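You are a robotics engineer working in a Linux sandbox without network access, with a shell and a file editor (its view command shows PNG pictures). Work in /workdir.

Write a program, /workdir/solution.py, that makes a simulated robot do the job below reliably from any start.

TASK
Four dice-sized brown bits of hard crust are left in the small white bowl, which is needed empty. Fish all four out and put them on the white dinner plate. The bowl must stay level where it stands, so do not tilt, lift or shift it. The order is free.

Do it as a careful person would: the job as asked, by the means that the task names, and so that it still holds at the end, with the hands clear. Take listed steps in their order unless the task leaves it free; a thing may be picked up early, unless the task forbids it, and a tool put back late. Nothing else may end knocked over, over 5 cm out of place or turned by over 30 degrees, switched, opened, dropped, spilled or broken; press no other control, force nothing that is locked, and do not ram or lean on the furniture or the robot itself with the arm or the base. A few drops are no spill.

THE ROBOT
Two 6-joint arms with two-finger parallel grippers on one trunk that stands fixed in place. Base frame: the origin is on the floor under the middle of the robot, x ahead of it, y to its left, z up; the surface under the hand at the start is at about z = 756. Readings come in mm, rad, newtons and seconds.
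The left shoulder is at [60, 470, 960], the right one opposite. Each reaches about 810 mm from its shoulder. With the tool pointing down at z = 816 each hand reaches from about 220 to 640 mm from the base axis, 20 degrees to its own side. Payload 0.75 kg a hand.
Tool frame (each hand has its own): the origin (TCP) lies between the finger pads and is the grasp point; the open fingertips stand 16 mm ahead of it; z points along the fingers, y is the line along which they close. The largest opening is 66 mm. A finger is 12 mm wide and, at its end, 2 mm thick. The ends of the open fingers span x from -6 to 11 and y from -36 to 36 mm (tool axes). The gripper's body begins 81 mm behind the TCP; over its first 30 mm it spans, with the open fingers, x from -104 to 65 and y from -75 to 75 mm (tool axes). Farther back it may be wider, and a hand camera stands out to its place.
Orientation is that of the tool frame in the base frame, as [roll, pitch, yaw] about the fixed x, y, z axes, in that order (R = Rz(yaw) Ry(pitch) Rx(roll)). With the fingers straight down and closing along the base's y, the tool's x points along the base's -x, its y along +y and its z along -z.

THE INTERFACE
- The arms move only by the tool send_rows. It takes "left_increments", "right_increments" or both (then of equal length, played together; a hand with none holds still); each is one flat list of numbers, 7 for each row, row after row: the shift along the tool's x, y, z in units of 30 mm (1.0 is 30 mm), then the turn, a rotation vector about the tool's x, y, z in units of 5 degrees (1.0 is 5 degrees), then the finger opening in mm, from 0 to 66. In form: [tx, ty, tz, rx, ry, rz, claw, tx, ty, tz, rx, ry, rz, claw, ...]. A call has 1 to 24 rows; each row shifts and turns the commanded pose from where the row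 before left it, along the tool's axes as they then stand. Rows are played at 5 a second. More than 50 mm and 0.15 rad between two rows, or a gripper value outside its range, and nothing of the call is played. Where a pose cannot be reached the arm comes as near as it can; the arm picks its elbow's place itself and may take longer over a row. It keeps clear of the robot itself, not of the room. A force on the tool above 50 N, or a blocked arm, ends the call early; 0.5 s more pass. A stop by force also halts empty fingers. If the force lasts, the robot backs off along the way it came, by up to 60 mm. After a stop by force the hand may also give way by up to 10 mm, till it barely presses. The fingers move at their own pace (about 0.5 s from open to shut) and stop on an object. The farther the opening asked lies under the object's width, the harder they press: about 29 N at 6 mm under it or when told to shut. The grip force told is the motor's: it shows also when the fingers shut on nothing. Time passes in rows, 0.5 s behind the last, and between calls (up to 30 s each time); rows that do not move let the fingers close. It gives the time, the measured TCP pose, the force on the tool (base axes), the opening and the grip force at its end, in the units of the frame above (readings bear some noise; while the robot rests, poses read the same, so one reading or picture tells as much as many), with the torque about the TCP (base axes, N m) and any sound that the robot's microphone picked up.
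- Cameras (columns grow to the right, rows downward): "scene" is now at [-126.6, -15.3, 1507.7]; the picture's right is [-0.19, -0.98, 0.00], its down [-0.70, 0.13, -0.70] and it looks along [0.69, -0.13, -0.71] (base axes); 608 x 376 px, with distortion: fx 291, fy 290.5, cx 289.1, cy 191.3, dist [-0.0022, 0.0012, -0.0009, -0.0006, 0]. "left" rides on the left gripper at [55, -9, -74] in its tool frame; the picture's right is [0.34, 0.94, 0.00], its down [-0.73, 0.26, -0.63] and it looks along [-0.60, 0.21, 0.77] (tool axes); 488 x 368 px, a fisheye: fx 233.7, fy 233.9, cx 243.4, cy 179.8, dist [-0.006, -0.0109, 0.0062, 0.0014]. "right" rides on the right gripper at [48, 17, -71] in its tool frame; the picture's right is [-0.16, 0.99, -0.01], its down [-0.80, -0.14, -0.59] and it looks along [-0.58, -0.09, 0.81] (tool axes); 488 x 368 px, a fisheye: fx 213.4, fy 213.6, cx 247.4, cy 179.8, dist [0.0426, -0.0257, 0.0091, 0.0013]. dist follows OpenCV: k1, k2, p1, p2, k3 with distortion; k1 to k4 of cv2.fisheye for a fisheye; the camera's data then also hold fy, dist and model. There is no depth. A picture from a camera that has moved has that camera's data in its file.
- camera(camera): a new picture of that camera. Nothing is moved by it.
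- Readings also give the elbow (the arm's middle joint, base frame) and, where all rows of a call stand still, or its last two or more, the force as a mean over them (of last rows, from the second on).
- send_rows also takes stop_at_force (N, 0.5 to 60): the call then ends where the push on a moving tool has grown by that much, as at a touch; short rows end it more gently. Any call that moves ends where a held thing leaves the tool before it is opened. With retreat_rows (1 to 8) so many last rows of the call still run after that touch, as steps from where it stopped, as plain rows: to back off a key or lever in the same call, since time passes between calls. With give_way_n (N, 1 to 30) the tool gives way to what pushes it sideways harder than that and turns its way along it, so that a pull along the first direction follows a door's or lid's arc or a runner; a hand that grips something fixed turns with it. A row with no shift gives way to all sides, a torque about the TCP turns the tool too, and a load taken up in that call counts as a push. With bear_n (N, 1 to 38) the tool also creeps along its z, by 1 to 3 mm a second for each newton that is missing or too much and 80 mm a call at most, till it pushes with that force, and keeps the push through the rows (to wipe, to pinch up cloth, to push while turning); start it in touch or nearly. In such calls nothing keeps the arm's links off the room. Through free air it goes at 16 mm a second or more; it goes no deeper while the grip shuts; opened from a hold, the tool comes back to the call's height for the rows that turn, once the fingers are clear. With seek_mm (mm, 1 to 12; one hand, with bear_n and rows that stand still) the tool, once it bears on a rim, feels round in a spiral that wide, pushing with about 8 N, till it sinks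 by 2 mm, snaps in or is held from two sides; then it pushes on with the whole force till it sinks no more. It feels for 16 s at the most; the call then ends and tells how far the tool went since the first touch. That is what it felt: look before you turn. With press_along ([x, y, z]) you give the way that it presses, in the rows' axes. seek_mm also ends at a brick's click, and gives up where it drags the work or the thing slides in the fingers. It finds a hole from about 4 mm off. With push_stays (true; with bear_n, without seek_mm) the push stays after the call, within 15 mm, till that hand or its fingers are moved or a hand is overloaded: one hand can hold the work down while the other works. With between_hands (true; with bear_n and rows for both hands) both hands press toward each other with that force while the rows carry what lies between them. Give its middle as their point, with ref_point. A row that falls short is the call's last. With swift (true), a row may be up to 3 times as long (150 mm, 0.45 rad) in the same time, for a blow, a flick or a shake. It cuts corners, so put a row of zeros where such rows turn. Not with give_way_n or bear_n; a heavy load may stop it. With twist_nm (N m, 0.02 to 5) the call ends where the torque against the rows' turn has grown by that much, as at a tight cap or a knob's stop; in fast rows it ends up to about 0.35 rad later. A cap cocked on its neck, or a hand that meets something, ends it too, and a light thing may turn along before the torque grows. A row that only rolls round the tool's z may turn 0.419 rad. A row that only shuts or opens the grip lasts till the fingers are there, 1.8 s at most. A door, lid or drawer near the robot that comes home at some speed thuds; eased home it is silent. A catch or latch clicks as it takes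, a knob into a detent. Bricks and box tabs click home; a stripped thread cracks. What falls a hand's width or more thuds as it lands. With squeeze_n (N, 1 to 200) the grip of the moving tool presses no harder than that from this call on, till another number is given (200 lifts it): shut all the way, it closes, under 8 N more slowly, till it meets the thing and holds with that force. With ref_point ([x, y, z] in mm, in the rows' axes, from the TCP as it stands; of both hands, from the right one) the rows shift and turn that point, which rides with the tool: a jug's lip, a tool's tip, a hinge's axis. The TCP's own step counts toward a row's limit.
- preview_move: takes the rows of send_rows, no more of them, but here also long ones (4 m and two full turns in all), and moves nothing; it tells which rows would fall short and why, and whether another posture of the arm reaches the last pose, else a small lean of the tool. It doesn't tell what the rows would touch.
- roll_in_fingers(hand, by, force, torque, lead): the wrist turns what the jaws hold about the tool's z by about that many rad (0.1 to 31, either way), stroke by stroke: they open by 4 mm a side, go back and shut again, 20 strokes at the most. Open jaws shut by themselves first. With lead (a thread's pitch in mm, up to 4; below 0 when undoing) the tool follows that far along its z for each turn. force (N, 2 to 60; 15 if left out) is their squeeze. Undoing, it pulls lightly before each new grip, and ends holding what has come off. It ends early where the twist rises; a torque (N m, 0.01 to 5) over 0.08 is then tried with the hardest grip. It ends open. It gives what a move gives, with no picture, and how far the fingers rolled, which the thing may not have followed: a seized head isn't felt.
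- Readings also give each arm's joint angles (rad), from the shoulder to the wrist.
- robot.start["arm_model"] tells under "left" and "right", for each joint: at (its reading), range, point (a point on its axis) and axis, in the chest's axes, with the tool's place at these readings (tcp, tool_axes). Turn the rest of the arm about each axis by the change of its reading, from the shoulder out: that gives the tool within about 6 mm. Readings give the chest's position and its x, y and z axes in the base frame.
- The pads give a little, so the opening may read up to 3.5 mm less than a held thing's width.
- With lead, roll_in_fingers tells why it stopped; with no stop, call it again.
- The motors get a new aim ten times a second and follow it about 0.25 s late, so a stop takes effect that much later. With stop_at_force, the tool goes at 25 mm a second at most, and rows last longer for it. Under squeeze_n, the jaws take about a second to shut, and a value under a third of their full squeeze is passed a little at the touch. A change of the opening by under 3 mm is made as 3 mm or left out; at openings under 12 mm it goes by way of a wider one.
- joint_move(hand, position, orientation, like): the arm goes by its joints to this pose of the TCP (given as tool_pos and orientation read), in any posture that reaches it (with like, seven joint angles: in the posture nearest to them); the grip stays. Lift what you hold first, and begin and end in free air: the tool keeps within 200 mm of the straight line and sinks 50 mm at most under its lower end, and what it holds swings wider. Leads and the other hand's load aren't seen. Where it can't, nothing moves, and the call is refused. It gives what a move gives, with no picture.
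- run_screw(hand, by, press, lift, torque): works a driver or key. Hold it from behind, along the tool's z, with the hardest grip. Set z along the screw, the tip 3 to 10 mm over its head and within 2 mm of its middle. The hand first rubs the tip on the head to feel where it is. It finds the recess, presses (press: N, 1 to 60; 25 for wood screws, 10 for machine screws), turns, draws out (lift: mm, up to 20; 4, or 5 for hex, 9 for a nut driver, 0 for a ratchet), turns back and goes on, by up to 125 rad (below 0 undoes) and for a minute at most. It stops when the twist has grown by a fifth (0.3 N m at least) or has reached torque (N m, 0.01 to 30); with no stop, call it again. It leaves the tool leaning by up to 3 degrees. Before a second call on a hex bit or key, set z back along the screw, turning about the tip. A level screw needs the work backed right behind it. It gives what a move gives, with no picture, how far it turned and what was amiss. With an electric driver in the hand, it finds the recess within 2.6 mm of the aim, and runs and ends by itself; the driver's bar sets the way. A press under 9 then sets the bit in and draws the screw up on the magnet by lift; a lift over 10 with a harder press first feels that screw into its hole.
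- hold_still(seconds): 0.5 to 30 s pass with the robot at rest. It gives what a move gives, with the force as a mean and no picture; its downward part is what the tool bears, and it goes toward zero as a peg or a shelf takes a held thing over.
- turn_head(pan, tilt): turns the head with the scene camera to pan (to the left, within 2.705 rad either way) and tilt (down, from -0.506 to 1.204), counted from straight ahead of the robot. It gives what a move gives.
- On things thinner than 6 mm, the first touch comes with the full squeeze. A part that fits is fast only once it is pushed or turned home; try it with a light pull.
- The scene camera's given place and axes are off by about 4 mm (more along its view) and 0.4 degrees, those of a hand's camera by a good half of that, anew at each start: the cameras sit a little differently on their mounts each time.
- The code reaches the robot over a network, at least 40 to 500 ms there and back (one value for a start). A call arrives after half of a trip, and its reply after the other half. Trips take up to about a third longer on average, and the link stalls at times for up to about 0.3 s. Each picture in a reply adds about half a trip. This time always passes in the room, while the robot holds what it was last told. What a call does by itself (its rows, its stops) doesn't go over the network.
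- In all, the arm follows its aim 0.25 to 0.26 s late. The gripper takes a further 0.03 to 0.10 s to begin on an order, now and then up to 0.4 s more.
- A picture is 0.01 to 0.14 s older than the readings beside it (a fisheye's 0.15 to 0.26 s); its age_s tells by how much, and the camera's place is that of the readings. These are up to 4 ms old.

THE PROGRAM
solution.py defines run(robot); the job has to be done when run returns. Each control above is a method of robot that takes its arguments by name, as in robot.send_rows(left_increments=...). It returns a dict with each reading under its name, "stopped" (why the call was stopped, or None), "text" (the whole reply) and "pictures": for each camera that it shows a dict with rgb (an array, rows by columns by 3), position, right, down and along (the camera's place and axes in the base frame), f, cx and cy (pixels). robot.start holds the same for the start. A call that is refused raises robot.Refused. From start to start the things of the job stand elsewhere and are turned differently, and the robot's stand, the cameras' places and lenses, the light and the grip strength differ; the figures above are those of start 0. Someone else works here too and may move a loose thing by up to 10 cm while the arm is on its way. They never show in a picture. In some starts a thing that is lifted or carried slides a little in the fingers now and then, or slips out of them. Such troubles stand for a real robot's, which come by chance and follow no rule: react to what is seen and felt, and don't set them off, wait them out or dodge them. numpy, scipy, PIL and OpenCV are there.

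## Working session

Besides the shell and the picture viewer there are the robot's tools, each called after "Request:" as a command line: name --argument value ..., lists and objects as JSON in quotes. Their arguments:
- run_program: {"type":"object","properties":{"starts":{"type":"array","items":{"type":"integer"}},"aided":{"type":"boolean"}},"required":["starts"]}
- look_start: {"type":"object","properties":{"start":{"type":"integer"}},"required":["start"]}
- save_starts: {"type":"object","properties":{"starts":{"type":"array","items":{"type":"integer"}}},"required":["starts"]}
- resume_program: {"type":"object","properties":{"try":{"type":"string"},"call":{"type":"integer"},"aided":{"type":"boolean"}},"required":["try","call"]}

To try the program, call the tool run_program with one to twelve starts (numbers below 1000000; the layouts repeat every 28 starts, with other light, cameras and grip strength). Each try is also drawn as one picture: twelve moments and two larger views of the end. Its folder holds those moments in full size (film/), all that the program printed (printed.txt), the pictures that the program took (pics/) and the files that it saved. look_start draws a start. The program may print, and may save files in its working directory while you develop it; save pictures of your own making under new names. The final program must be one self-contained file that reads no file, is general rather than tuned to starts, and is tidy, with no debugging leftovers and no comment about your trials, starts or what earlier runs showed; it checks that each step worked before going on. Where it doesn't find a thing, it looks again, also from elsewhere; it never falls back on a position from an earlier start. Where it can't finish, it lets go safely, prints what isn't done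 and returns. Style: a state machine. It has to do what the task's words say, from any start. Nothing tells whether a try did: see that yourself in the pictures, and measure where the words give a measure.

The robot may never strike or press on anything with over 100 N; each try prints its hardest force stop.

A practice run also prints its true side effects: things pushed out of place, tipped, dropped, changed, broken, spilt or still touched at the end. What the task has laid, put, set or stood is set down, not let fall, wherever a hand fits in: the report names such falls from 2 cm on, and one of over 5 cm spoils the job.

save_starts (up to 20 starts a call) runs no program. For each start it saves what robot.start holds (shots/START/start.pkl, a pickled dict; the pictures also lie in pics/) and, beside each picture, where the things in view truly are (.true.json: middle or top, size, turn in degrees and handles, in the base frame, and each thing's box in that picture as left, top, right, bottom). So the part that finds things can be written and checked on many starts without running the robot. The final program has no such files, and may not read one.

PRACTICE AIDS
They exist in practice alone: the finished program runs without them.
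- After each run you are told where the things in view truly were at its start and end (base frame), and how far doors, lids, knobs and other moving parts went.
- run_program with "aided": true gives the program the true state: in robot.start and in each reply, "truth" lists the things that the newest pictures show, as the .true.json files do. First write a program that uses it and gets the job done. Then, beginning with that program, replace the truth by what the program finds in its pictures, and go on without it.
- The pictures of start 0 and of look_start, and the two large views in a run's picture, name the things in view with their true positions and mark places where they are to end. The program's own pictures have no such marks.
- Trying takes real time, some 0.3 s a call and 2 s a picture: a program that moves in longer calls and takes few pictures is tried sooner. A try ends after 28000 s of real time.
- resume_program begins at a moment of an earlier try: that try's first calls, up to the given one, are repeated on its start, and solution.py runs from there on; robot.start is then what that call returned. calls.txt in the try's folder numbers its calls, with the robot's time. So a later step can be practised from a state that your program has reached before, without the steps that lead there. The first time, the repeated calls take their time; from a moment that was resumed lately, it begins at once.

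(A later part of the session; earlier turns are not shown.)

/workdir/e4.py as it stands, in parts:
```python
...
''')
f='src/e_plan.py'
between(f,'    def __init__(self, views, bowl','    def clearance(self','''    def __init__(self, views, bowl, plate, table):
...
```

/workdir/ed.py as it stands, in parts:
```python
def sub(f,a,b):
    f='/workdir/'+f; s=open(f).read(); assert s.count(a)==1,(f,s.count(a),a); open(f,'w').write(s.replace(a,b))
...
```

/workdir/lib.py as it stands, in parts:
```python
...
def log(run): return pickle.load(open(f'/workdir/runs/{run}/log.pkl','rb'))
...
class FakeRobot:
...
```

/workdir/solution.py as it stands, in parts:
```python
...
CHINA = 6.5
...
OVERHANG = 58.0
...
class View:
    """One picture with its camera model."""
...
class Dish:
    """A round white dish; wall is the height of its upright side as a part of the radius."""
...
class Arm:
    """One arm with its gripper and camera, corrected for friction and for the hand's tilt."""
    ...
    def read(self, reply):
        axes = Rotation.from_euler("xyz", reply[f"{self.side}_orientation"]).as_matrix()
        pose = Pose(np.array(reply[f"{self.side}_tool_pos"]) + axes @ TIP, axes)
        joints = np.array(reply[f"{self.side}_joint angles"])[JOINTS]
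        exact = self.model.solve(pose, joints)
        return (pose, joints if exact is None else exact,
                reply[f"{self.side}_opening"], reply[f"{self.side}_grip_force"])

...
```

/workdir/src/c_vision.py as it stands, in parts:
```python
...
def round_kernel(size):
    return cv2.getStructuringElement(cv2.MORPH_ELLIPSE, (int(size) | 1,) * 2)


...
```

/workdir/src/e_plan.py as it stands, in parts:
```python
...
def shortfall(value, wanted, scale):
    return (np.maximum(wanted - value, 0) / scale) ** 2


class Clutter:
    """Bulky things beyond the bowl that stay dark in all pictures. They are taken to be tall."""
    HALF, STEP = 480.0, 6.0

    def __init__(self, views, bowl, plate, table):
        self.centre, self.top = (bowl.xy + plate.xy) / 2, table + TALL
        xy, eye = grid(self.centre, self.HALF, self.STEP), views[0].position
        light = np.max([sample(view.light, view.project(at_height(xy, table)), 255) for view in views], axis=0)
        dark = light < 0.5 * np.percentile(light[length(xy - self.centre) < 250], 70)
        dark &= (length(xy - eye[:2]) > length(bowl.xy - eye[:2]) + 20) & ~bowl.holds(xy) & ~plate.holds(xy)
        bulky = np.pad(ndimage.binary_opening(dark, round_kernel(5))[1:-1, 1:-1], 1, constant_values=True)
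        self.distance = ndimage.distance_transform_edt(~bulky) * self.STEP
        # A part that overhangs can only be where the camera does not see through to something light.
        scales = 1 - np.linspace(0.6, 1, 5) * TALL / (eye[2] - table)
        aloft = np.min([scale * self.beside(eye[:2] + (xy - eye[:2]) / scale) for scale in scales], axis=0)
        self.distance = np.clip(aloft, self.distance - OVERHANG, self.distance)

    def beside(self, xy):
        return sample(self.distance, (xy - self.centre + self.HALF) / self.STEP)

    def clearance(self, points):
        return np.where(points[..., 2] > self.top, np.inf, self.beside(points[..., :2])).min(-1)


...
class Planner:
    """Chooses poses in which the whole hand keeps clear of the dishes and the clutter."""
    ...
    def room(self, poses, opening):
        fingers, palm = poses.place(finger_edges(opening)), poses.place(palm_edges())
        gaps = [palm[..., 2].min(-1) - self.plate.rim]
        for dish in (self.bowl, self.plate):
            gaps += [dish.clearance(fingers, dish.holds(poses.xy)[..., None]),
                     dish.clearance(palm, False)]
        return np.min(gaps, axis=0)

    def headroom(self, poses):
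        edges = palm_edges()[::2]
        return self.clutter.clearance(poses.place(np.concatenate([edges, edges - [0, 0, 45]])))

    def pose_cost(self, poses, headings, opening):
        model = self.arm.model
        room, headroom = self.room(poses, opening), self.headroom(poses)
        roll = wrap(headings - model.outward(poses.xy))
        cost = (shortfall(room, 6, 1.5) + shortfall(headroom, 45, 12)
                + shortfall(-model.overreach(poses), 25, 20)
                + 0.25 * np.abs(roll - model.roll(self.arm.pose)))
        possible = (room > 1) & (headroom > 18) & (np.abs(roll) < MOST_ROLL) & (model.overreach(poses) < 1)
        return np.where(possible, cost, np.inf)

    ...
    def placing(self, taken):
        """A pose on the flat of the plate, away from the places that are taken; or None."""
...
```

```bash
cd /workdir && cat src/f_job.py
```

```text
# ---------------------------------------------------------------- the state machine

class State(Enum):
    LOCATE = auto()
    SURVEY = auto()
    CHECK_BOWL = auto()
    APPROACH = auto()
    ALIGN = auto()
    DESCEND = auto()
    GRASP = auto()
    LIFT = auto()
    CARRY = auto()
    SET_DOWN = auto()
    CHECK_PLATE = auto()
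    SEARCH = auto()
    RECOVER = auto()
    GIVE_UP = auto()
    WITHDRAW = auto()
    DONE = auto()


class Job:
    """Each state is the method of that name; it checks its own outcome and returns the next state."""
    MOST_VISITS = 24

    def __init__(self, robot):
        self.robot = robot
        self.arms = [Arm(robot, side) for side in ("left", "right")]
        self.bowl = Dish(None, BOWL_RADIUS, TABLE + BOWL_SHAPE * BOWL_RADIUS, TABLE + CHINA, 0.8)
        self.plate = Dish(None, PLATE_RADIUS, TABLE + PLATE_HEIGHT, TABLE + CHINA, 0.0)
        self.scenes = [View(robot.start["pictures"]["scene"])]
        self.planner = self.plan = self.close_up = self.spot = None
        self.in_bowl, self.on_plate, self.laid, self.slips = [], [], [], []
        self.vain_searches = 0
        self.visits = Counter()

    def run(self):
        state = State.LOCATE
        while state is not State.DONE:
            self.visits[state] += 1
            if self.visits[state] > self.MOST_VISITS:
                state = State.GIVE_UP
            try:
                state = getattr(self, state.name.lower())()
            except Interrupted as trouble:
                print(f"{state.name} was interrupted: {trouble}")
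                state = {State.GIVE_UP: State.WITHDRAW, State.WITHDRAW: State.DONE}.get(state, State.RECOVER)

    # ------------------------------------------------------------ helpers

    @property
    def table(self):
        return self.bowl.floor - CHINA

    @property
    def low(self):
        """The height at which the fingertips pass just over the bowl."""
        return self.bowl.rim + 22

    @property
    def high(self):
        """The height from which the hand camera takes in a whole dish."""
        return self.table + 175

    def ceiling(self, xy):
        """A bit is carried as low as the rims allow."""
        return np.interp(length(xy - self.bowl.xy) - self.bowl.radius, [28, 55], [self.low, self.plate.rim + 22])

    def scene(self):
        self.scenes.append(View(self.robot.camera(camera="scene")["pictures"]["scene"]))
        return self.scenes[-1]

    def sight_dishes(self, view):
        """Finds both dishes in a picture of the scene camera."""
        centres = disc(np.zeros(2), 1300, 7.0)
        reach = np.min([length(centres - arm.model.shoulder[:2]) for arm in self.arms], axis=0)
        centres = centres[(reach < 780) & (centres[:, 0] > 150) & view.shows(view.project(at_height(centres, TABLE)))]
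        bowl = find_dish(view, self.bowl, centres, 0.14)
        plate = bowl and find_dish(view, self.plate, centres[length(centres - bowl.xy) > 140], 0.12)
        if plate:
            self.bowl.xy, self.plate.xy = bowl.xy, plate.xy
        return bool(plate)

    def track(self, dish, view, resize=False):
        """Finds a dish again in a picture of the hand camera, also where it was moved."""
        found = find_dish(view, dish, disc(dish.xy, 130, 6.0), 0.2 if resize else 0.13)
        if found:
            dish.xy, dish.radius = found.xy, found.radius if resize else dish.radius
        return bool(found)

    def bits_round(self, view, xy, floor):
        """The bits in the bowl, or on the table round a place outside it; the nearest comes first."""
        bits = bits_in(view, self.bowl, floor) if self.bowl.holds(xy) else self.strays(view, xy, 50, floor)
        return sorted(bits, key=lambda bit: length(bit.xy - xy))

    def strays(self, view, xy, radius, table):
        return [bit for bit in bits_on_table(view, xy, radius, table)
                if not (self.bowl.holds(bit.xy) or self.plate.holds(bit.xy))]

    def follow_bit(self, floor):
        """Shifts the plan to where the close-up shows its bit on a floor of that height; False if it is gone."""
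        plan = self.plan
        bits = self.bits_round(self.close_up, plan.bit.xy, floor)
        if not bits or length(bits[0].xy - plan.bit.xy) > 7:
            return False
        plan.pose.tip += at_height(bits[0].xy - plan.bit.xy, floor - plan.floor)
        plan.bit, plan.floor = bits[0], floor
        return True

    def park(self, arm):
        side = np.sign(arm.model.shoulder[1])
        arm.rise(TABLE + TALL + 20)
        arm.move(arm.model.upright(arm.model.shoulder[:2] + [230, -120 * side], TABLE + TALL + 25, -0.4 * side))

    def travel(self, goal, lowest):
        for pose in self.planner.route(goal, lowest):
            self.arm.move(pose, 150, rest=int(pose is goal))

    def look_at(self, xy, swing=0.0):
        """A picture of that place from high above, after turning the hand by swing."""
        arm, heading = self.arm, self.arm.pose.heading + swing
        if not arm.holding:
            arm.claw, arm.pinching = WIDE_OPEN, False
        self.travel(arm.model.upright(xy + 5 * unit(heading), self.high, heading, self.high - self.table), self.low)
        return arm.look()

    def feel_floor(self, pose):
        """Comes down to a pose that should rest on a floor; gives how much higher it does."""
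        self.arm.move(pose.at(pose.z + 9), 35, free=False)
        if not self.arm.creep_down(pose.xy, pose.z - 20):
            raise Interrupted("no floor was felt")
        return self.arm.pose.z - pose.z

    def lay(self, pose):
        """Lowers the held bit till it touches, lets go and rises."""
        arm = self.arm
        self.feel_floor(pose.at(pose.z + 3))
        arm.grip(arm.opening + 8)
        arm.lift_off(1)
        arm.rise(self.low, 60)

    def put_back(self):
        """Returns a held bit to the middle of the bowl."""
        arm = self.arm
        if arm.holding:
            self.track(self.bowl, self.look_at(self.bowl.xy))
            self.travel(arm.model.upright(self.bowl.xy, self.low, arm.pose.heading), self.low)
            self.lay(arm.pose.at(self.bowl.floor))

    def calibrate(self, shots):
        """Finds the hand's tilt and the rim's height at which two shots from different heights agree."""
        model = self.arm.model
        for _ in range(4):
            views = [self.arm.develop(shot) for shot in shots]
            far, near = (find_dish(view, self.bowl, disc(self.bowl.xy, 50, 5.0), 0.2) for view in views)
            if not (far and near):
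                return False
            over_far, over_near = (view.position[2] - self.bowl.rim for view in views)
            lower = (near.radius - far.radius) / (far.radius / over_far - near.radius / over_near)
            model.tilt += model.tilt_axes(near.xy) @ (far.xy - near.xy) / (over_far - over_near)
            self.bowl.xy, self.bowl.radius = near.xy, near.radius * (1 + lower / over_near)
            self.bowl.rim -= lower
        self.bowl.floor = self.plate.floor = self.bowl.rim - BOWL_SHAPE * self.bowl.radius + CHINA
        self.plate.rim = self.table + PLATE_HEIGHT
        return length(model.tilt) < 0.25 and abs(self.table - TABLE) < 35

    # ------------------------------------------------------------ states

    def locate(self):
        self.put_back()
        if self.sight_dishes(self.scene()):
            return State.SURVEY
        for arm in self.arms:
            self.park(arm)
        pan, tilt = self.robot.start["head pan, tilt"]
        for direction in (pan, 0.0, 0.8, -0.8):
            self.robot.turn_head(pan=direction, tilt=tilt)
            if self.sight_dishes(self.scene()):
                return State.SURVEY
        return State.GIVE_UP

    def survey(self):
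        arm, idle = sorted(self.arms, key=lambda arm: length(arm.model.shoulder[:2] - self.plate.xy))
        self.arm, top = arm, TABLE + TALL + 10
        self.park(idle)
        self.scene()
        arm.grip(0)
        arm.rise(top)
        arm.move(arm.model.upright(self.bowl.xy, top, arm.model.outward(self.bowl.xy)), rest=1)
        self.scene()
        far = arm.shoot()
        if not self.track(self.bowl, arm.develop(far), resize=True):
            return State.LOCATE
        arm.grip(WIDE_OPEN)
        arm.move(Pose(at_height(self.bowl.xy - 15 * unit(arm.pose.heading), self.low + 20), arm.pose.axes), rest=1)
        self.scene()
        if not self.calibrate([far, arm.shoot()]):
            return State.LOCATE
        self.planner = Planner(arm, self.bowl, self.plate, Clutter(self.scenes, self.bowl, self.plate, self.table))
        return State.CHECK_BOWL

    def check_bowl(self):
        view = self.look_at(self.bowl.xy)
        if not self.track(self.bowl, view):
            return State.LOCATE
        if length(self.bowl.xy - self.arm.pose.xy) > 50 + self.arm.model.hand_length * length(self.arm.pose.lean):
            return State.CHECK_BOWL
        self.in_bowl = bits_in(view, self.bowl, self.bowl.floor)
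        if not self.in_bowl:
            return State.CHECK_PLATE
        self.plan = self.planner.best_grasp(self.in_bowl, self.bowl.floor)
        return State.APPROACH if self.plan else State.SEARCH

    def approach(self):
        plan, before = self.plan, self.bowl.xy
        inside = self.bowl.holds(plan.bit.xy)
        self.travel(self.arm.model.within_reach(plan.pose.at(self.low)), self.arm.pose.z - 30)
        view = self.arm.look()
        if inside and (not self.track(self.bowl, view) or length(self.bowl.xy - before) > 25):
            return State.CHECK_BOWL
        expected = plan.bit.xy + self.bowl.xy - before
        bits = self.bits_round(view, expected, plan.floor)
        if not bits or length(bits[0].xy - expected) > 18:
            return State.CHECK_BOWL
        self.plan = self.planner.grasp(bits[0], bits[1:], plan.floor, stay=True)
        if not self.plan:
            self.planner.failures.append(plan)
            return State.CHECK_BOWL
        return State.ALIGN

    def align(self):
        arm, plan = self.arm, self.plan
        arm.grip(plan.opening)
        arm.move(arm.model.within_reach(plan.pose.at(self.low - 10)), 50)
        arm.move(plan.pose.at(plan.pose.z + 26), 50, rest=1)
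        self.close_up = arm.look()
        return State.DESCEND if self.follow_bit(plan.floor) else State.RECOVER

    def descend(self):
        """Feels the floor, narrows the fingers just over it, so as not to drag the bowl, and touches again."""
        arm, plan = self.arm, self.plan
        self.follow_bit(plan.floor + self.feel_floor(plan.pose))
        floor = arm.pose.z
        arm.lift_off(0.8)
        arm.nudge(0, -0.5, plan.pose.xy)
        arm.grip(plan.width + 0.7)
        return State.GRASP if arm.creep_down(None, floor - 12, floor + 0.4) else State.RECOVER

    def grasp(self):
        self.planner.failures.append(self.plan)
        self.arm.pinch(self.plan.width - 1)
        return State.LIFT if self.arm.holding else State.RECOVER

    def lift(self):
        """Tries the hold close over the floor, and draws the bit away from the wall before raising it."""
        arm, plan = self.arm, self.plan
        arm.lift_off(2.5)
        if not arm.holding:
            return State.RECOVER
        if self.bowl.holds(plan.bit.xy):
            arm.move(arm.pose.at(plan.pose.z + 10), 25, free=False)
            middle = arm.model.upright(self.bowl.xy, plan.pose.z + 15, arm.pose.heading)
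            if self.planner.headroom(middle) > 25:
                arm.move(arm.pose.toward(middle, 0.7), 25, rest=4, free=False)
        if not arm.holding:
            return State.RECOVER
        arm.rise(self.low, 50)
        if not arm.holding:
            return State.RECOVER
        self.planner.failures.pop()
        if self.bowl.holds(plan.bit.xy):
            self.bowl.floor = self.plate.floor = (self.bowl.floor + plan.floor) / 2
        return State.CARRY

    def carry(self):
        arm, before = self.arm, self.plate.xy
        self.spot = self.planner.placing([before + place for place in self.on_plate + self.laid])
        if self.spot is None:
            return State.LOCATE
        way = self.planner.route(arm.model.within_reach(self.spot.at(self.low)), self.low)
        level = max(pose.z for pose in [arm.pose, *way]) < self.low + 12 and self.bowl.holds(arm.pose.xy)
        for pose in way:
            arm.move(pose, 110, rest=1, ceiling=self.ceiling if level else None)
        if not arm.holding:
            return State.RECOVER
        if not self.track(self.plate, arm.look()) or length(self.plate.xy - before) > 25:
            return State.CHECK_PLATE
        self.spot.tip[:2] += self.plate.xy - before
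        return State.SET_DOWN

    def set_down(self):
        arm, spot = self.arm, self.spot
        spot = arm.model.within_reach(spot.at(spot.z + 28)).at(spot.z)
        arm.move(spot.at(spot.z + 28), 60, rest=1)
        if has_moved(arm.look(), self.plate):
            return State.CHECK_PLATE
        self.lay(spot)
        self.laid.append(spot.xy - self.plate.xy)
        return State.CHECK_PLATE

    def check_plate(self):
        view = self.look_at(self.plate.xy)
        if not self.track(self.plate, view):
            return State.LOCATE
        self.on_plate = [bit.xy - self.plate.xy for bit in bits_in(view, self.plate, self.plate.floor)]
        if self.arm.holding:
            return State.CARRY
        if self.in_bowl:
            return State.CHECK_BOWL
        return State.WITHDRAW if len(self.on_plate) >= BITS else State.SEARCH

    def search(self):
        """Looks over the table for a bit that fell, each time from another side; then at the dishes again."""
        if self.vain_searches == 4:
            return State.GIVE_UP
        for index, xy in enumerate([*self.slips, (self.bowl.xy + self.plate.xy) / 2]):
            view = self.look_at(xy, 0.0 if index else 1.7)
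            self.plan = self.planner.best_grasp(self.strays(view, xy, 140, self.table), self.table)
            if self.plan:
                return State.APPROACH
        self.vain_searches += 1
        return State.CHECK_BOWL

    def recover(self):
        """Lets go of what is still near the floor, and takes the hand up clear of the dishes."""
        arm = self.arm
        if self.plan and arm.pose.z < self.bowl.floor + 18 and arm.claw < self.plan.width:
            arm.grip(self.plan.width + LEAST_STROKE)
        elif arm.pinching and not arm.holding:
            self.slips.append(arm.pose.xy)
        arm.rise(max(arm.pose.z + 10, self.low), 60)
        if not self.planner:
            return State.LOCATE
        return State.CARRY if arm.holding else State.CHECK_BOWL

    def give_up(self):
        print(f"Not done: {len(self.on_plate)} of the {BITS} bits were last seen on the plate, "
              f"{len(self.in_bowl)} in the bowl." if self.planner else "Not done: the dishes were not found.")
        self.put_back()
        return State.WITHDRAW

    def withdraw(self):
        self.arm.rise(self.high)
        return State.DONE


def run(robot):
    Job(robot).run()
```

```bash
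cd /workdir && cat dev.py exp10.py ed.py lib.py gs.sh brief.sh t_clut.py; cat drift.py crumbs.py; ls runs
```

```text
# ---- development wrapper
import pickle, time, copy
Job.search=lambda s: State.GIVE_UP
np.set_printoptions(suppress=True,linewidth=250,precision=1)
class Spy:
    def __init__(s,robot): s.r=robot; s.start=robot.start; s.Refused=robot.Refused; s.last=robot.start; s.LOG=[]; s.J=[]; s.state='-'; s.f=open('trace.txt','w'); s.job=None
    def say(s,*a): print('%6.1f'%s.last['clock'],*a,file=s.f,flush=True)
    def __getattr__(s,n): return getattr(s.r,n)
    def send_rows(s,**k):
        s.last=s.r.send_rows(**k); r=s.last
        extra={k:v for k,v in r.items() if 'sound' in k or 'heard' in k or 'micro' in k}
        if r['stopped'] or extra: s.say('   !!',r['stopped'],extra)
        return r
    def camera(s,camera):
        r=s.r.camera(camera=camera); j=s.job; a=j.arm
        s.LOG.append(dict(tag=s.state,cam=camera,h=a.side,pic=r['pictures'][camera],truth=r.get('truth'),r=s.last,tilt=a.model.tilt.copy(),shift=a.camera_shift.copy(),bowl=copy.deepcopy(vars(j.bowl)),plate=copy.deepcopy(vars(j.plate))))
        s.say('   pic',len(s.LOG)-1,camera); return r
def run(robot):
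    spy=Spy(robot)
    def wrapm(cls,name,after):
        f=getattr(cls,name)
        def g(self,*a,**k):
            out=f(self,*a,**k); after(self,out,*a,**k); return out
        setattr(cls,name,g)
    def P(p): return f'{p.tip} h{np.degrees(p.heading):.0f} l{np.degrees(unit(p.heading+np.array([0,np.pi/2]))@p.lean)}'
    for st in State:
        if hasattr(Job,st.name.lower()):
            def mk(f,st):
                def g(self): spy.state=st.name; spy.say(st.name); return f(self)
                return g
            setattr(Job,st.name.lower(),mk(getattr(Job,st.name.lower()),st))
    wrapm(Arm,'move',lambda s,o,g,*a,**k: spy.say('   move',P(g),'err',s.pose.tip-g.tip,'F',spy.last[s.side+'_force'],'o',s.opening))
    def pl(s,o,aims,rest=0,**k):
        import sys
        n=sys._getframe(2).f_code.co_name
        if n=='nudge': n=sys._getframe(3).f_code.co_name
        spy.J.append((s.side,n,s.aim.copy(),s.joints.copy(),len(aims),rest))
        T=spy.last.get('truth') or []; C=[t for t in T if 'crumb' in t['name']]; c=min(C,key=lambda t:length(s.reading.tip-t['centre']),default=None)
        if n!='follow' and (len(aims) or rest): spy.say('     ',n,s.reading.tip,spy.last[s.side+'_force'],c and (np.int32(c['centre']).tolist(),c['yaw'],c['tilt'],int(c['size'][0])),[t['centre'][:2] for t in T if t['name']=='small bowl'],'o',s.opening,spy.last[s.side+'_grip_force'])
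    wrapm(Arm,'play',pl)
    wrapm(Job,'calibrate',lambda s,o,*a: spy.say('   calib',o,np.degrees(s.arm.model.tilt),s.arm.camera_shift,s.bowl.xy,'R %.1f rim %.1f floor %.1f'%(s.bowl.radius,s.bowl.rim,s.bowl.floor)))
    wrapm(Job,'feel_floor',lambda s,o,*a,**k: spy.say('   felt',o and round(o,1)))
    wrapm(Planner,'grasp',lambda s,g,b,*a,**k: spy.say('   plan',b.xy,g and f'{P(g.pose)} o{g.opening:.0f} a{np.degrees(abs(wrap(2*(g.pose.heading-b.direction)))/2):.0f} room {s.room(g.pose,g.opening):.1f} head {s.headroom(g.pose):.0f} ${g.cost:.1f}'))
    def tt(n): return [t for t in (spy.last.get('truth') or []) if n in t['name']]
    S={}
    def B(): return next((np.array(t['centre'][:2]) for t in tt('small bowl')),None)
    def note(m):
        if 'm' in S:
            b=B()
            if b is not None and S['b'] is not None and length(b-S['b'])>0: m+='(%.0f)'%length(b-S['b'])
            S['m']+=m; S['b']=b if b is not None else S['b']
    def crumb(p): return min(tt('crumb'),key=lambda t:length(p.tip-t['centre']),default=None)
    def ff(s,o,p):
        a=s.arm; e=unit(p.heading+np.array([0,np.pi/2]))@(a.pose.xy-p.xy); note(f" f{o:+.0f} e{e[0]:.0f},{e[1]:.0f}")
    wrapm(Job,'feel_floor',ff)
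    def dz(s): return f"{s.reading.z-S.get('z',0):+.1f}"
    def gp(s,o,opening,*a):
        import sys
        c=crumb(s.reading)
        if sys._getframe(2).f_code.co_name!='pinch': note(f" >{dz(s)} o{s.opening} g{s.grip_force:.0f}")
        elif opening<S.get('claw',99): note(f" {s.opening}"+(f"g{s.grip_force:.0f}" if s.grip_force>1 else '')+(f"t{c['tilt']}" if c and c['tilt']>2 else ''))
        S['claw']=opening
    wrapm(Arm,'grip',gp)
    wrapm(Arm,'pinch',lambda s,o,w: note(f" z{dz(s)}"))
    wrapm(Arm,'lift_off',lambda s,o,h: note(f" ^{dz(s)}"+(f" o{s.opening} g{s.grip_force:.0f}" if s.pinching else '')))
    def cd(s,o,*a):
        if 'z' in S: note(f" v{dz(s)}")
        if 'm' in S: S['z']=s.reading.z
    wrapm(Arm,'creep_down',cd)
    def flush(out):
        if 'm' in S: note(f" ={spy.job.arm.opening}"); spy.say(S['m'],'ok' if out is State.CARRY else 'FAIL','B%.0f'%length(S['b']-S['b0']) if S['b0'] is not None else ''); S.clear()
    od,og=Job.descend,Job.grasp
    def d2(self):
        p=self.plan.pose; c=crumb(p); l=np.degrees(unit(p.heading+np.array([0,np.pi/2]))@p.lean); out=None
        m=f"G {spy.last['clock']:.0f}s l{l[0]:.0f},{l[1]:.0f} w{self.plan.width:.0f}/{self.plan.opening:.0f} R{self.planner.room(p,self.plan.opening):.0f}"
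        if c: m+=f" c{int(c['size'][0])}x{int(c['size'][1])} a{np.degrees(wrap(2*(p.heading-np.radians(c['yaw'])))/2):.0f}"
        S.update(m=m,b=B(),b0=B())
        try: out=od(self); return out
        finally:
            if out is not State.GRASP: flush(out)
    def mk2(f):
        def g(self):
            out=None
            try: out=f(self); return out
            finally:
                if out is not State.LIFT: flush(out)
        return g
    Job.descend,Job.grasp,Job.lift=d2,mk2(og),mk2(Job.lift)
    G=globals(); fd,fb=find_dish,find_bits
    def fd2(v,d,*a,**k):
        o=fd(v,d,*a,**k); spy.say('   dish',o and f'{o.xy} R{o.radius:.1f} q{o.quality:.2f}'); return o
    def fb2(*a,**k):
        o=fb(*a,**k); spy.say('   bits',*[f'{b.xy}:{len(b.points)//4}' for b in o]); return o
    G['find_dish'],G['find_bits']=fd2,fb2
    try:
        spy.job=Job(spy); spy.job.run()
        bb=[t['centre'][:2] for l in spy.LOG for t in l['truth'] or [] if t['name']=='small bowl']
        print(' '.join(f'{k.name[:4]}{v}' for k,v in spy.job.visits.items() if k.name in('LOCATE','APPROACH','GRASP','SET_DOWN','SEARCH')),'bowl %.0f'%length(np.subtract(bb[-1],bb[0])) if bb else '')
    finally:
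        pickle.dump(dict(start=robot.start,log=spy.LOG,J=spy.J),open('log.pkl','wb'))

_run=run
TRIALS=[(0,0.0),(0,0.17),(0,-0.17),(90,0.0),(0,0.0),(90,0.0),(0,0.17),(0,-0.17)]
def run(robot):
    robot.start['arm_model']=ARM_MODEL
    robot.start['pictures']=robot.camera(camera='scene')['pictures']
    st={'i':-1}; od=disc; og=Planner.grasp; oc=Job.check_bowl; oi=Arm.__init__
    def ini(s,*a): oi(s,*a); s.aim_lost[:]=True
    Arm.__init__=ini
    def grasp(s,bit,others,floor,stay=False):
        ax,side=TRIALS[st['i']]; s.failures.clear()
        if ax:
            s.failures+= [Grasp(bit,0,Pose(np.zeros(3),pointing_down(bit.direction)),0,0,0)]*4
        def d(c,r,step): L=od(c,r,step); L=L[abs(L[:,1])<.01]; L[:,1]=side; return L
        globals()['disc']=d
        try: g=og(s,bit,others,floor,stay)
        finally: globals()['disc']=od
        g=g or og(s,bit,others,floor,stay)
        if stay and g: print('trial',ax,side,'heading %.0f'%np.degrees(g.pose.heading),[(t['yaw'],t['size']) for t in robot.hold_still(seconds=.5)['truth'] if 'crumb' in t['name'] and s.bowl.holds(np.array(t['centre'][:2]))])
        return g
    Planner.grasp=grasp
    def cb(s):
        st['i']+=1
        return State.DONE if st['i']==len(TRIALS) else oc(s)
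    Job.check_bowl=cb
    def carry(s):
        a=s.arm; s.lay(Pose(at_height(s.bowl.xy+[-10,10],s.bowl.floor),a.pose.axes)) if a.move(Pose(at_height(s.bowl.xy+[-10,10],s.low),a.pose.axes)) is None else 0
        return State.CHECK_BOWL
    Job.carry=carry
    _run(robot)
def sub(f,a,b):
    f='/workdir/'+f; s=open(f).read(); assert s.count(a)==1,(f,s.count(a),a); open(f,'w').write(s.replace(a,b))
def between(f,a,b,new):
    f='/workdir/'+f; s=open(f).read(); assert s.count(a)==1,(f,a); i=s.index(a); j=s.index(b,i+1) if b else len(s); open(f,'w').write(s[:i]+new+s[j:])
import sys,pickle,glob,time
from sheet import sheet
from cam import dots,Cam
from tools_common import load,truth
exec(''.join(open(f).read() for f in sorted(glob.glob('/workdir/src/*.py'))))
np.set_printoptions(suppress=True,linewidth=200,precision=1)
def log(run): return pickle.load(open(f'/workdir/runs/{run}/log.pkl','rb'))
def tr(T,name): return [t for t in T if name in t['name']]
class FakeRobot:
    def __init__(s,st): s.start=st
def true_dishes(T):
    tb=tr(T,'small bowl')[0]; tp=tr(T,'dinner plate')[0]; z=tb['foot_top_z']
    return Dish(np.array(tb['centre'][:2]),tb['size'][0]/2,z[1],z[0]+4,.8),Dish(np.array(tp['centre'][:2]),tp['size'][0]/2,z[0]+24,z[0]+5,0)
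def true_bit(t):
    g=grid([0,0],15,.5).reshape(-1,2); g=g[(abs(g[:,0])<t['size'][0]/2-1.2)&(abs(g[:,1])<t['size'][1]/2-1.2)]
    return Bit(g@unit(np.radians(t['yaw'])+np.array([0,np.pi/2]))+t['centre'][:2])
def view_of(D,i):
    l=D['log'][i]
    if l['cam']=='scene': return View(l['pic'])
    a=Arm(FakeRobot(D['start']),l['h']); a.model.tilt=l['tilt']; a.camera_shift=l['shift']; p,_,o,_=a.read(l['r']); return a.develop(Shot(l['pic'],p,o))
#!/bin/bash
for d in runs/$1*; do echo $d; grep -h ' G ' $d/trace.txt | sed 's/^ *[0-9.]* G //'; done
#!/bin/bash
# compact trace: states and key events
sed 's/  */ /g; s/\[ /[/g; s/ \]/]/g' runs/$1/trace.txt | awk '
$2 ~ /^[A-Z_]+$/ {printf "%s%s", ($2=="CHECK_BOWL"||$2=="SEARCH"?"\n" $1 " ":" "), $2; next}
$2=="pic" {printf " p%s",$3; next}
$2=="dish" {printf " %s",$NF; next}
$2=="bits" {printf " n%d",gsub(/:/,":"); next}
$2=="felt" {printf " f%s",$3; next}
$2=="grip" {printf " o%s",$(NF-1); next}
$2=="!!"||$2=="calib" {$1=""; printf " <%s>",$0; next}
END{print ""}'
from lib import *
ims=[]
for run in sys.argv[1:]:
    D=log(run); L=D['log']
    T=[t for l in L for t in l['truth'] or []]
    lv=tr(T,'badge press lever')[0]; bp=[t for t in T if t['name']=='badge press'][0]; print(lv,bp)
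    views=[View(D['start']['pictures']['scene'])]+[View(l['pic']) for l in L[:6] if l['cam']=='scene']
    b,p=Dish(**L[6]['bowl']),Dish(**L[6]['plate']); C=Clutter(views,b,p,b.floor-CHINA)
    xy=grid(C.centre,300,1.5); px=np.float32(views[2].project(at_height(xy,b.floor-CHINA)))
    im=cv2.remap(np.uint8(L[1]['pic']['rgb']),px[...,0],px[...,1],cv2.INTER_CUBIC)
    d=C.clearance(at_height(xy,800)[...,None,:]); im[abs(d-3)<1]=(255,0,0); im[abs(d-18)<.5]=(0,0,255)
    for h in lv['handles']: cv2.circle(im,tuple(np.int32((np.array(h[:2])-xy[0,0])/1.5)),10,(0,255,0),1); print('handle',C.clearance(np.array([[*h[:2],800.]])))
    ims+= [im[::-1].copy(),cv2.resize(np.uint8(L[3]['pic']['rgb']),im.shape[:2])]
sheet(ims,4,'/tmp/s.png',['']*len(ims))
import sys,re,glob,numpy as np,collections
S=collections.defaultdict(list)
for d in [d for a in sys.argv[1:] for d in sorted(glob.glob(f'runs/{a}*'))]:
    last=None; cur=None; st=''
    for line in open(d+'/trace.txt'):
        w=line.split()
        if re.fullmatch('[A-Z_]+',w[1]) and w[1]!='G':
            st=w[1]
            if st=='DESCEND': n=collections.Counter(); cur=None
        m=re.search(r'^ *[\d.]+ +(\w+) \[([^\]]*)\].*\[\[([-\d., ]+)\]\] o ([\d.]+)',line)
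        if not m: continue
        tip=np.array(m[2].split(),float); b=np.array(m[3].split(','),float)
        if st in('DESCEND','GRASP') and last is not None:
            if cur is None or cur[0]!=m[1]:
                n[m[1]]+=1; cur=[m[1],np.zeros(4)]; S[m[1]+str(n[m[1]])].append(cur[1])
            sh=np.array([60,470*(1 if d.endswith('start10') or b[1]>0 else -1)]); u=(b-sh)/np.linalg.norm(b-sh); F=np.array([u,[-u[1],u[0]]])
            cur[1][:2]+=F@(b-last[0])
            if abs(tip[2]-last[1][2])<1.3 or m[1]!='creep_down': cur[1][2:]+=F@(tip-last[1])[:2]
        last=(b,tip)
np.set_printoptions(precision=1,suppress=True)
for k,v in S.items():
    v=np.array(v)
    if len(v)>2: print(k.ljust(13),len(v),'bowl mean',v[:,:2].mean(0),'sd',v[:,:2].std(0),'tip mean',v[:,2:].mean(0),'sd',v[:,2:].std(0))
from lib import *
D=log(sys.argv[1]); last=None
for i,l in enumerate(D['log']):
    if not l['truth']: continue
    c=sorted((t['size'][0],t['size'][1],*map(int,t['centre']),t['tilt']) for t in tr(l['truth'],'crumb'))
    new=[x for x in c if last is None or x not in last]; last=(last or [])+new
    if new: print(i,l['tag'][:7],' '.join('%gx%g@%d,%d,%d t%d;'%x for x in new))
003_start0
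004_start0
005_start0
006_start1
006_start2
007_start1
007_start10
007_start3
007_start4
008_start0
009_start1
009_start10
009_start2
010_start2
011_start1
011_start10
011_start2
012_start10
013_start10
014_start2
015_start2
016_start1
016_start10
016_start3
017_start10
018_start10
019_start10
020_start10
020_start3
020_start4
021_start10
021_start4
```

```bash
cd /workdir && python - <<'E'
from ed import *
sub('src/e_plan.py','HALF, STEP = 480.0, 6.0','HALF, STEP = 660.0, 6.0')
sub('src/e_plan.py','''        bulky = np.pad(ndimage.binary_opening(dark, round_kernel(5))[1:-1, 1:-1], 1, constant_values=True)
''','''        bulky = ndimage.binary_opening(dark, round_kernel(5))
        bulky[0, 0] = True
''')
E
python t_clut.py 021_start10 021_start4 020_start3 016_start1 | cut -c1-200
```

```text
{'name': 'badge press lever', 'centre': [563.0, -53.0, 883.0], 'handles': [[502.0, -44.0, 988.0]], 'moves': 'turns', 'axis': [-0.14, -0.99, 0.0], 'pivot': [646.0, -64.0, 896.0], 'now': -0.0, 'shut_ope
handle 0.49217623853988873
{'name': 'badge press lever', 'centre': [469.0, -395.0, 876.0], 'handles': [[421.0, -356.0, 981.0]], 'moves': 'turns', 'axis': [-0.63, -0.78, 0.0], 'pivot': [534.0, -447.0, 889.0], 'now': -0.0, 'shut_
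handle 0.0
{'name': 'badge press lever', 'centre': [314.0, -982.0, 879.0], 'handles': [[307.0, -920.0, 984.0]], 'moves': 'turns', 'axis': [-0.99, -0.11, 0.0], 'pivot': [323.0, -1065.0, 892.0], 'now': -0.0, 'shut
handle 0.0
{'name': 'badge press lever', 'centre': [693.0, 653.0, 875.0], 'handles': [[648.0, 611.0, 980.0]], 'moves': 'turns', 'axis': [0.68, -0.73, 0.0], 'pivot': [754.0, 710.0, 888.0], 'now': -0.0, 'shut_open
handle 0.3863121004994256
```

View /tmp/s.png

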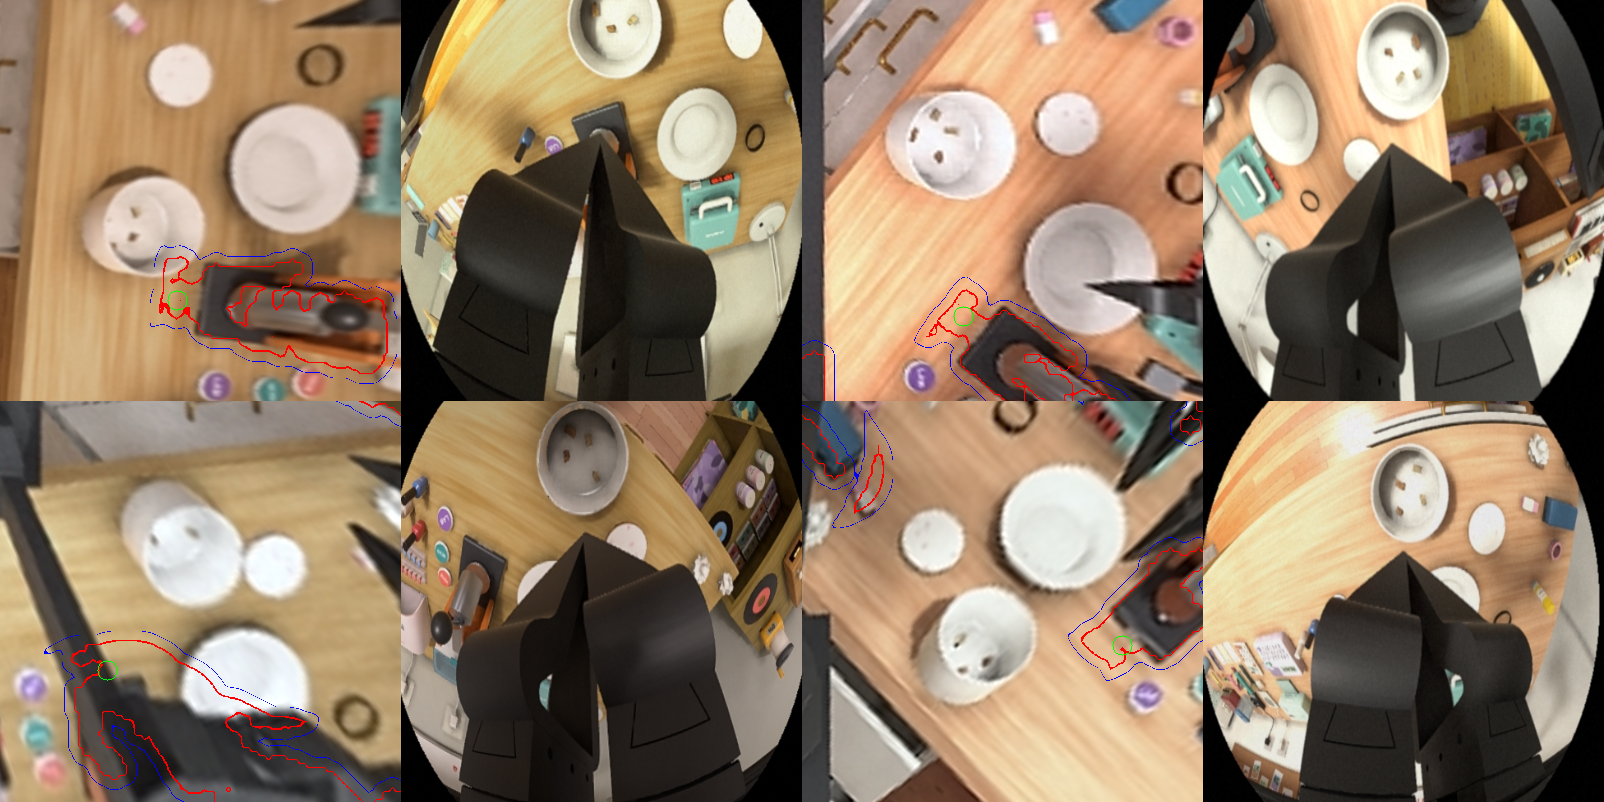

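```bash
cd /workdir && python - <<'E'
from ed import *
sub('src/e_plan.py','''        self.distance = np.clip(aloft, self.distance - OVERHANG, self.distance)
''','''        self.distance = np.clip(aloft, self.distance - OVERHANG, self.distance)
        self.distance -= ndimage.distance_transform_edt(self.distance < 1) * self.STEP / 2
''')
sub('src/e_plan.py','''        cost = (shortfall(room, 6, 1.5) + shortfall(headroom, 45, 12)
''','''        cost = (shortfall(room, 6, 1.5) + shortfall(headroom, 45, 12) + 40 * (headroom < 18)
''')
sub('src/e_plan.py','(headroom > 18) &','(headroom > -20) &')
E
cat > t_place.py <<'E'
from lib import *
for run in sys.argv[1:]:
    D=log(run); L=D['log']
    views=[View(D['start']['pictures']['scene'])]+[View(l['pic']) for l in L[:6] if l['cam']=='scene']
    b,p=Dish(**L[6]['bowl']),Dish(**L[6]['plate']); C=Clutter(views,b,p,b.floor-CHINA)
    l=L[8]; a=Arm(FakeRobot(D['start']),l['h']); a.model.tilt=l['tilt']; a.reading,a.joints,_,_=a.read(l['r']); a.opening=10
    P=Planner(a,b,p,C); taken=[]
    for k in range(4):
        s=P.placing(taken)
        if s is None: print(run,'none'); break
        taken.append(s.xy); print(run,s.xy-p.xy,'h%.0f head %.0f room %.0f'%(np.degrees(s.heading),P.headroom(s),P.room(s,10)),np.degrees(s.lean))
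E
python t_place.py 020_start3 021_start4 021_start10 016_start1
cat src/*.py dev.py armmodel.py exp10.py > solution.py
```

```text
020_start3 [18. 24.] h95 head 1 room 28 [-9.2  8.9]
020_start3 [30. -6.] h5 head -7 room 31 [-14.7  14.8]
020_start3 [-18.  24.] h5 head -11 room 28 [-4.2  4.4]
020_start3 [-6. -6.] h95 head -18 room 38 [-9.5 10.3]
021_start4 [-18.  18.] h69 head 56 room 34 [-0. -0.]
021_start4 [ 12. -18.] h89 head 44 room 41 [-0. -0.]
021_start4 [18. 18.] h69 head 71 room 35 [-0.6 -0.2]
021_start4 [-24. -18.] h19 head 27 room 36 [-0. -0.]
021_start10 [-24.  12.] h-98 head 55 room 17 [-17.4   9.4]
021_start10 [ 6. 30.] h-98 head 76 room 17 [-22.5  10.9]
021_start10 [-18. -24.] h-148 head 46 room 15 [-22.5  13.4]
021_start10 [18. -6.] h-98 head 52 room 18 [-29.1  15.5]
016_start1 [-24.   6.] h98 head 45 room 35 [-0. -0.]
016_start1 [ 0. 30.] h98 head 41 room 33 [-0. -0.]
016_start1 [  0. -24.] h138 head 35 room 38 [-0. -0.]
016_start1 [24.  0.] h138 head 34 room 39 [-0. -0.]
```

Request:
resume_program --try "021_start10" --call 377 --aided true

```text
start 10: the program ran to its end; ended at 783 s after 312 calls; force stops 4, the hardest at 50 N; side effects: none; picture: runs/022_start10/film.png
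truly, at the start (base frame, mm): crumb of crust middle [424.0, 44.0, 774.0], turned 72.0 degrees; dinner plate middle [644.0, 142.0, 778.0], turned 1.0 degrees; crumb of crust middle [428.0, 80.0, 774.0], turned -74.0 degrees; crumb of crust middle [387.0, 32.0, 774.0], turned -13.0 degrees; crumb of crust middle [382.0, 74.0, 773.0], turned -67.0 degrees; small bowl middle [414.0, 58.0, 795.0], turned 88.0 degrees; badge press lever middle [563.0, -53.0, 883.0], turned to -0.0 degrees (shut 0.0, open 21.0); nail polish cap middle [496.0, -221.0, 822.0], turned -76.0 degrees; nail polish bottle middle [496.0, -221.0, 789.0], turned -76.0 degrees; badge blank middle [546.0, -177.0, 770.0], turned -95.0 degrees; badge press middle [606.0, -59.0, 836.0], turned -98.0 degrees; gel polish cap middle [599.0, -255.0, 822.0], turned -95.0 degrees; top coat cap middle [565.0, -302.0, 822.0], turned -95.0 degrees; eraser middle [416.0, 367.0, 771.0], turned 137.0 degrees; badge blank middle [628.0, -185.0, 770.0], turned -81.0 degrees; gel polish bottle middle [599.0, -255.0, 789.0], turned -95.0 degrees
truly, at the end (base frame, mm): dinner plate middle [635.0, 143.0, 778.0], turned 1.0 degrees; crumb of crust middle [396.0, 64.0, 773.0], turned -48.0 degrees; small bowl middle [425.0, 36.0, 795.0], turned 89.0 degrees; badge press lever middle [563.0, -63.0, 883.0], turned to -0.0 degrees (shut 0.0, open 21.0); badge press middle [606.0, -66.0, 836.0], turned -94.0 degrees; blank coaster middle [494.0, 284.0, 769.0], turned 110.0 degrees; badge blank middle [546.0, -177.0, 770.0], turned -95.0 degrees; nail polish cap middle [496.0, -221.0, 822.0], turned -76.0 degrees; nail polish bottle middle [496.0, -221.0, 789.0], turned -76.0 degrees; eraser middle [416.0, 367.0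, 771.0], turned 137.0 degrees; badge blank middle [628.0, -185.0, 770.0], turned -81.0 degrees; top coat cap middle [565.0, -302.0, 822.0], turned -95.0 degrees; label maker z key middle [549.0, -417.0, 801.0], slid to -0.0 (shut 0.0, open 2.0); gel polish cap middle [599.0, -255.0, 822.0], turned -95.0 degrees; label maker c key middle [546.0, -451.0, 801.0], slid to -0.0 (shut 0.0, open 2.0); badge blank middle [686.0, -171.0, 770.0], turned -119.0 degrees
truly, parts that move: badge press lever turns from 0 (shut) to 21 (open) degrees: -0 at the start, -0 to -0 on the way, -0 at the end; label maker z key slides from 0 (shut) to 2 (open) mm: -0 at the start, -0 to -0 on the way, -0 at the end; label maker x key slides from 0 (shut) to 2 (open) mm: -0 at the start, -0 to -0 on the way, -0 at the end; label maker c key slides from 0 (shut) to 2 (open) mm: -0 at the start, -0 to -0 on the way, -0 at the end; label maker v key slides from 0 (shut) to 2 (open) mm: -0 at the start, -0 to -0 on the way, -0 at the end; heat press start button slides from 0 (shut) to 2 (open) mm: -0 at the start, -0 to -0 on the way, -0 at the end; desk top drawer slides from 0 (shut) to 447 (open) mm: 0 at the start, 0 to 0 on the way, 0 at the end; heat press platen turns from 0 (shut) to 80 (open) degrees: -0 at the start, -0 to -0 on the way, -0 at the end
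trial 0 0.0 heading -33 [(-21.0, [19.0, 13.0, 7.0])]
trial 0 0.17 heading -53 [(-35.0, [19.0, 13.0, 7.0])]
GRASP was interrupted: stopped in row 1 (left hand): the force on the tool passed its limit at 50 N (the readings are from after the stop); the commanded pose is now the measured one
trial 0 -0.17 heading -53 [(-56.0, [19.0, 13.0, 7.0])]
GRASP was interrupted: stopped in row 1 (left hand): the held thing left the tool; the commanded pose is now the measured one
trial 90 0.0 heading -38 [(-54.0, [19.0, 13.0, 7.0])]
GRASP was interrupted: stopped in row 1 (left hand): the held thing left the tool; the commanded pose is now the measured one
trial 0 0.0 heading -38 [(-38.0, [19.0, 13.0, 7.0])]
trial 90 0.0 heading -38 [(-41.0, [19.0, 13.0, 7.0])]
trial 0 0.17 heading -43 [(-40.0, [19.0, 13.0, 7.0])]
trial 0 -0.17 heading -43 [(-48.0, [19.0, 13.0, 7.0])]
LIFT was interrupted: stopped in row 1 (left hand): the held thing left the tool; the commanded pose is now the measured one
LOCA1 APPR8 GRAS8 bowl 7
```

```bash
cd /workdir && ./gs.sh 022; grep -n 'plan' runs/022_start10/trace.txt | cut -c1-140 | sed 's/  */ /g'; grep -n '!!' runs/022_start10/trace.txt | cut -c1-150
```

```text
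runs/022_start10
478s l14,0 w14/24 R0 c19x13 a-12 f-0 e-0,0(1) ^+1.2(1) >+0.9 o15.4 g0 v-0.2 13.2(1) 10.8g2 11.7 10.8g1(1) 8.8g21t4(1) z+1.2 ^+3.8 o9.9 g0 =9.9 FAIL B1
523s l14,10 w16/23 R2 c19x13 a-18 f-0 e-2,-1 ^+2.1 >+2.5 o16.5 g0 v-1.0 14.1(1) 13.0(1) 12.8 12.1 =11.7(1) FAIL B4
566s l14,9 w13/23 R3 c19x13 a3 f-0 e-1,-0 ^+5.5(1) >+2.8 o13.9 g0 v-0.6 12.1 11.2g2 =9.2 FAIL B1
602s l14,0 w15/25 R1 c19x13 a16 f+0 e-1,0 ^+1.8 >+1.3 o15.2 g0 v-0.1 13.9 12.8(1) 11.9(1) 11.4g2 =9.9(1) FAIL B1
639s l14,-0 w12/25 R0 c19x13 a0 f-0 e-1,-0(1) ^+1.4(1) >+1.4 o12.8 g0 v-0.1 11.0g7 z+0.2 ^+3.9 o10.8 g0 =10.8 FAIL B3
679s l14,-0 w13/23 R0 c19x13 a3 f+0 e-1,-0 ^+3.3 >+5.3 o13.4 g0 v-0.3 12.1 10.8 9.2g10 z+1.1 ^+4.9 o6.8 g16(1) =9.7 FAIL B1
717s l14,0 w13/23 R2 c19x13 a-3 f+0 e-1,1 ^+1.4 >+3.4 o13.0 g0 v+0.1 10.6g5(1) z-0.2 ^+5.5 o12.8 g0 =12.8 FAIL B1
750s l14,0 w13/23 R2 c19x13 a5 f+0 e-1,-0(1) ^+1.5 >+0.2 o13.9 g0(1) v+0.2 11.7 11.0 10.8g2 9.9g9 z+0.1 =8.6 FAIL B2
33: 469.2 plan [391.6 67.8] [390. 68.6 772.5] h-28 l[14.3 0. ] o23 a7 room 1.5 head -5 $69.0
40: 472.7 plan [390.8 68.6] [389.3 69.6 772.5] h-33 l[14.3 0. ] o24 a12 room 1.5 head -8 $71.4
91: 514.4 plan [392. 66.8] [390.1 67.1 774.9] h-53 l[11.5 9.7] o28 a20 room 1.4 head -1 $73.2
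98: 518.1 plan [391.7 69.1] [389.6 69.7 774.6] h-53 l[14.3 9.7] o23 a19 room 2.2 head -3 $74.8
149: 557.3 plan [391.7 64.3] [390.3 65.4 773.1] h-43 l[14.3 2.9] o21 a13 room 3.0 head -6 $67.2
156: 561.2 plan [390.4 66.7] [388.6 67.5 774.4] h-53 l[14.3 8.6] o23 a3 room 2.8 head -3 $67.9
196: 593.2 plan [390.4 65.3] [388.8 66.2 772.5] h-33 l[14.3 0. ] o28 a19 room 1.5 head -7 $92.4
203: 596.9 plan [390.3 64.9] [389. 66. 772.5] h-38 l[14.3 0. ] o25 a15 room 1.5 head -5 $91.9
245: 630.6 plan [392.1 65.6] [390.8 66.8 772.5] h-38 l[14.3 -0. ] o25 a2 room 1.5 head -5 $68.2
252: 633.9 plan [392.3 66.6] [390.9 67.8 772.5] h-38 l[14.3 -0. ] o25 a1 room 1.5 head -5 $68.5
302: 670.5 plan [393. 65.] [391.7 66.2 772.5] h-38 l[14.3 -0. ] o25 a3 room 1.5 head -4 $92.1
309: 673.9 plan [392.9 65.6] [391.6 66.8 772.5] h-38 l[14.3 -0. ] o23 a3 room 1.5 head -4 $92.7
353: 707.7 plan [394.3 65.2] [392.5 65.7 774.3] h-58 l[11.5 9.7] o22 a18 room 1.4 head -7 $79.4
360: 711.3 plan [394.4 67.3] [393. 68.5 772.5] h-43 l[14.3 0. ] o23 a1 room 1.5 head -5 $69.2
400: 741.0 plan [395.3 65.8] [393.8 66.5 773.4] h-53 l[11.5 5.7] o20 a7 room 1.4 head -5 $72.2
407: 744.9 plan [394.9 67.1] [393.8 68.5 772.5] h-43 l[14.3 0. ] o23 a4 room 1.5 head -5 $69.4
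139: 552.0    !! stopped in row 1 (left hand): the force on the tool passed its limit at 50 N (the readings are from after the stop); the commanded po
186: 587.9    !! stopped in row 1 (left hand): the held thing left the tool; the commanded pose is now the measured one {}
235: 625.5    !! stopped in row 1 (left hand): the held thing left the tool; the commanded pose is now the measured one {}
445: 780.1    !! stopped in row 1 (left hand): the held thing left the tool; the commanded pose is now the measured one {}
```

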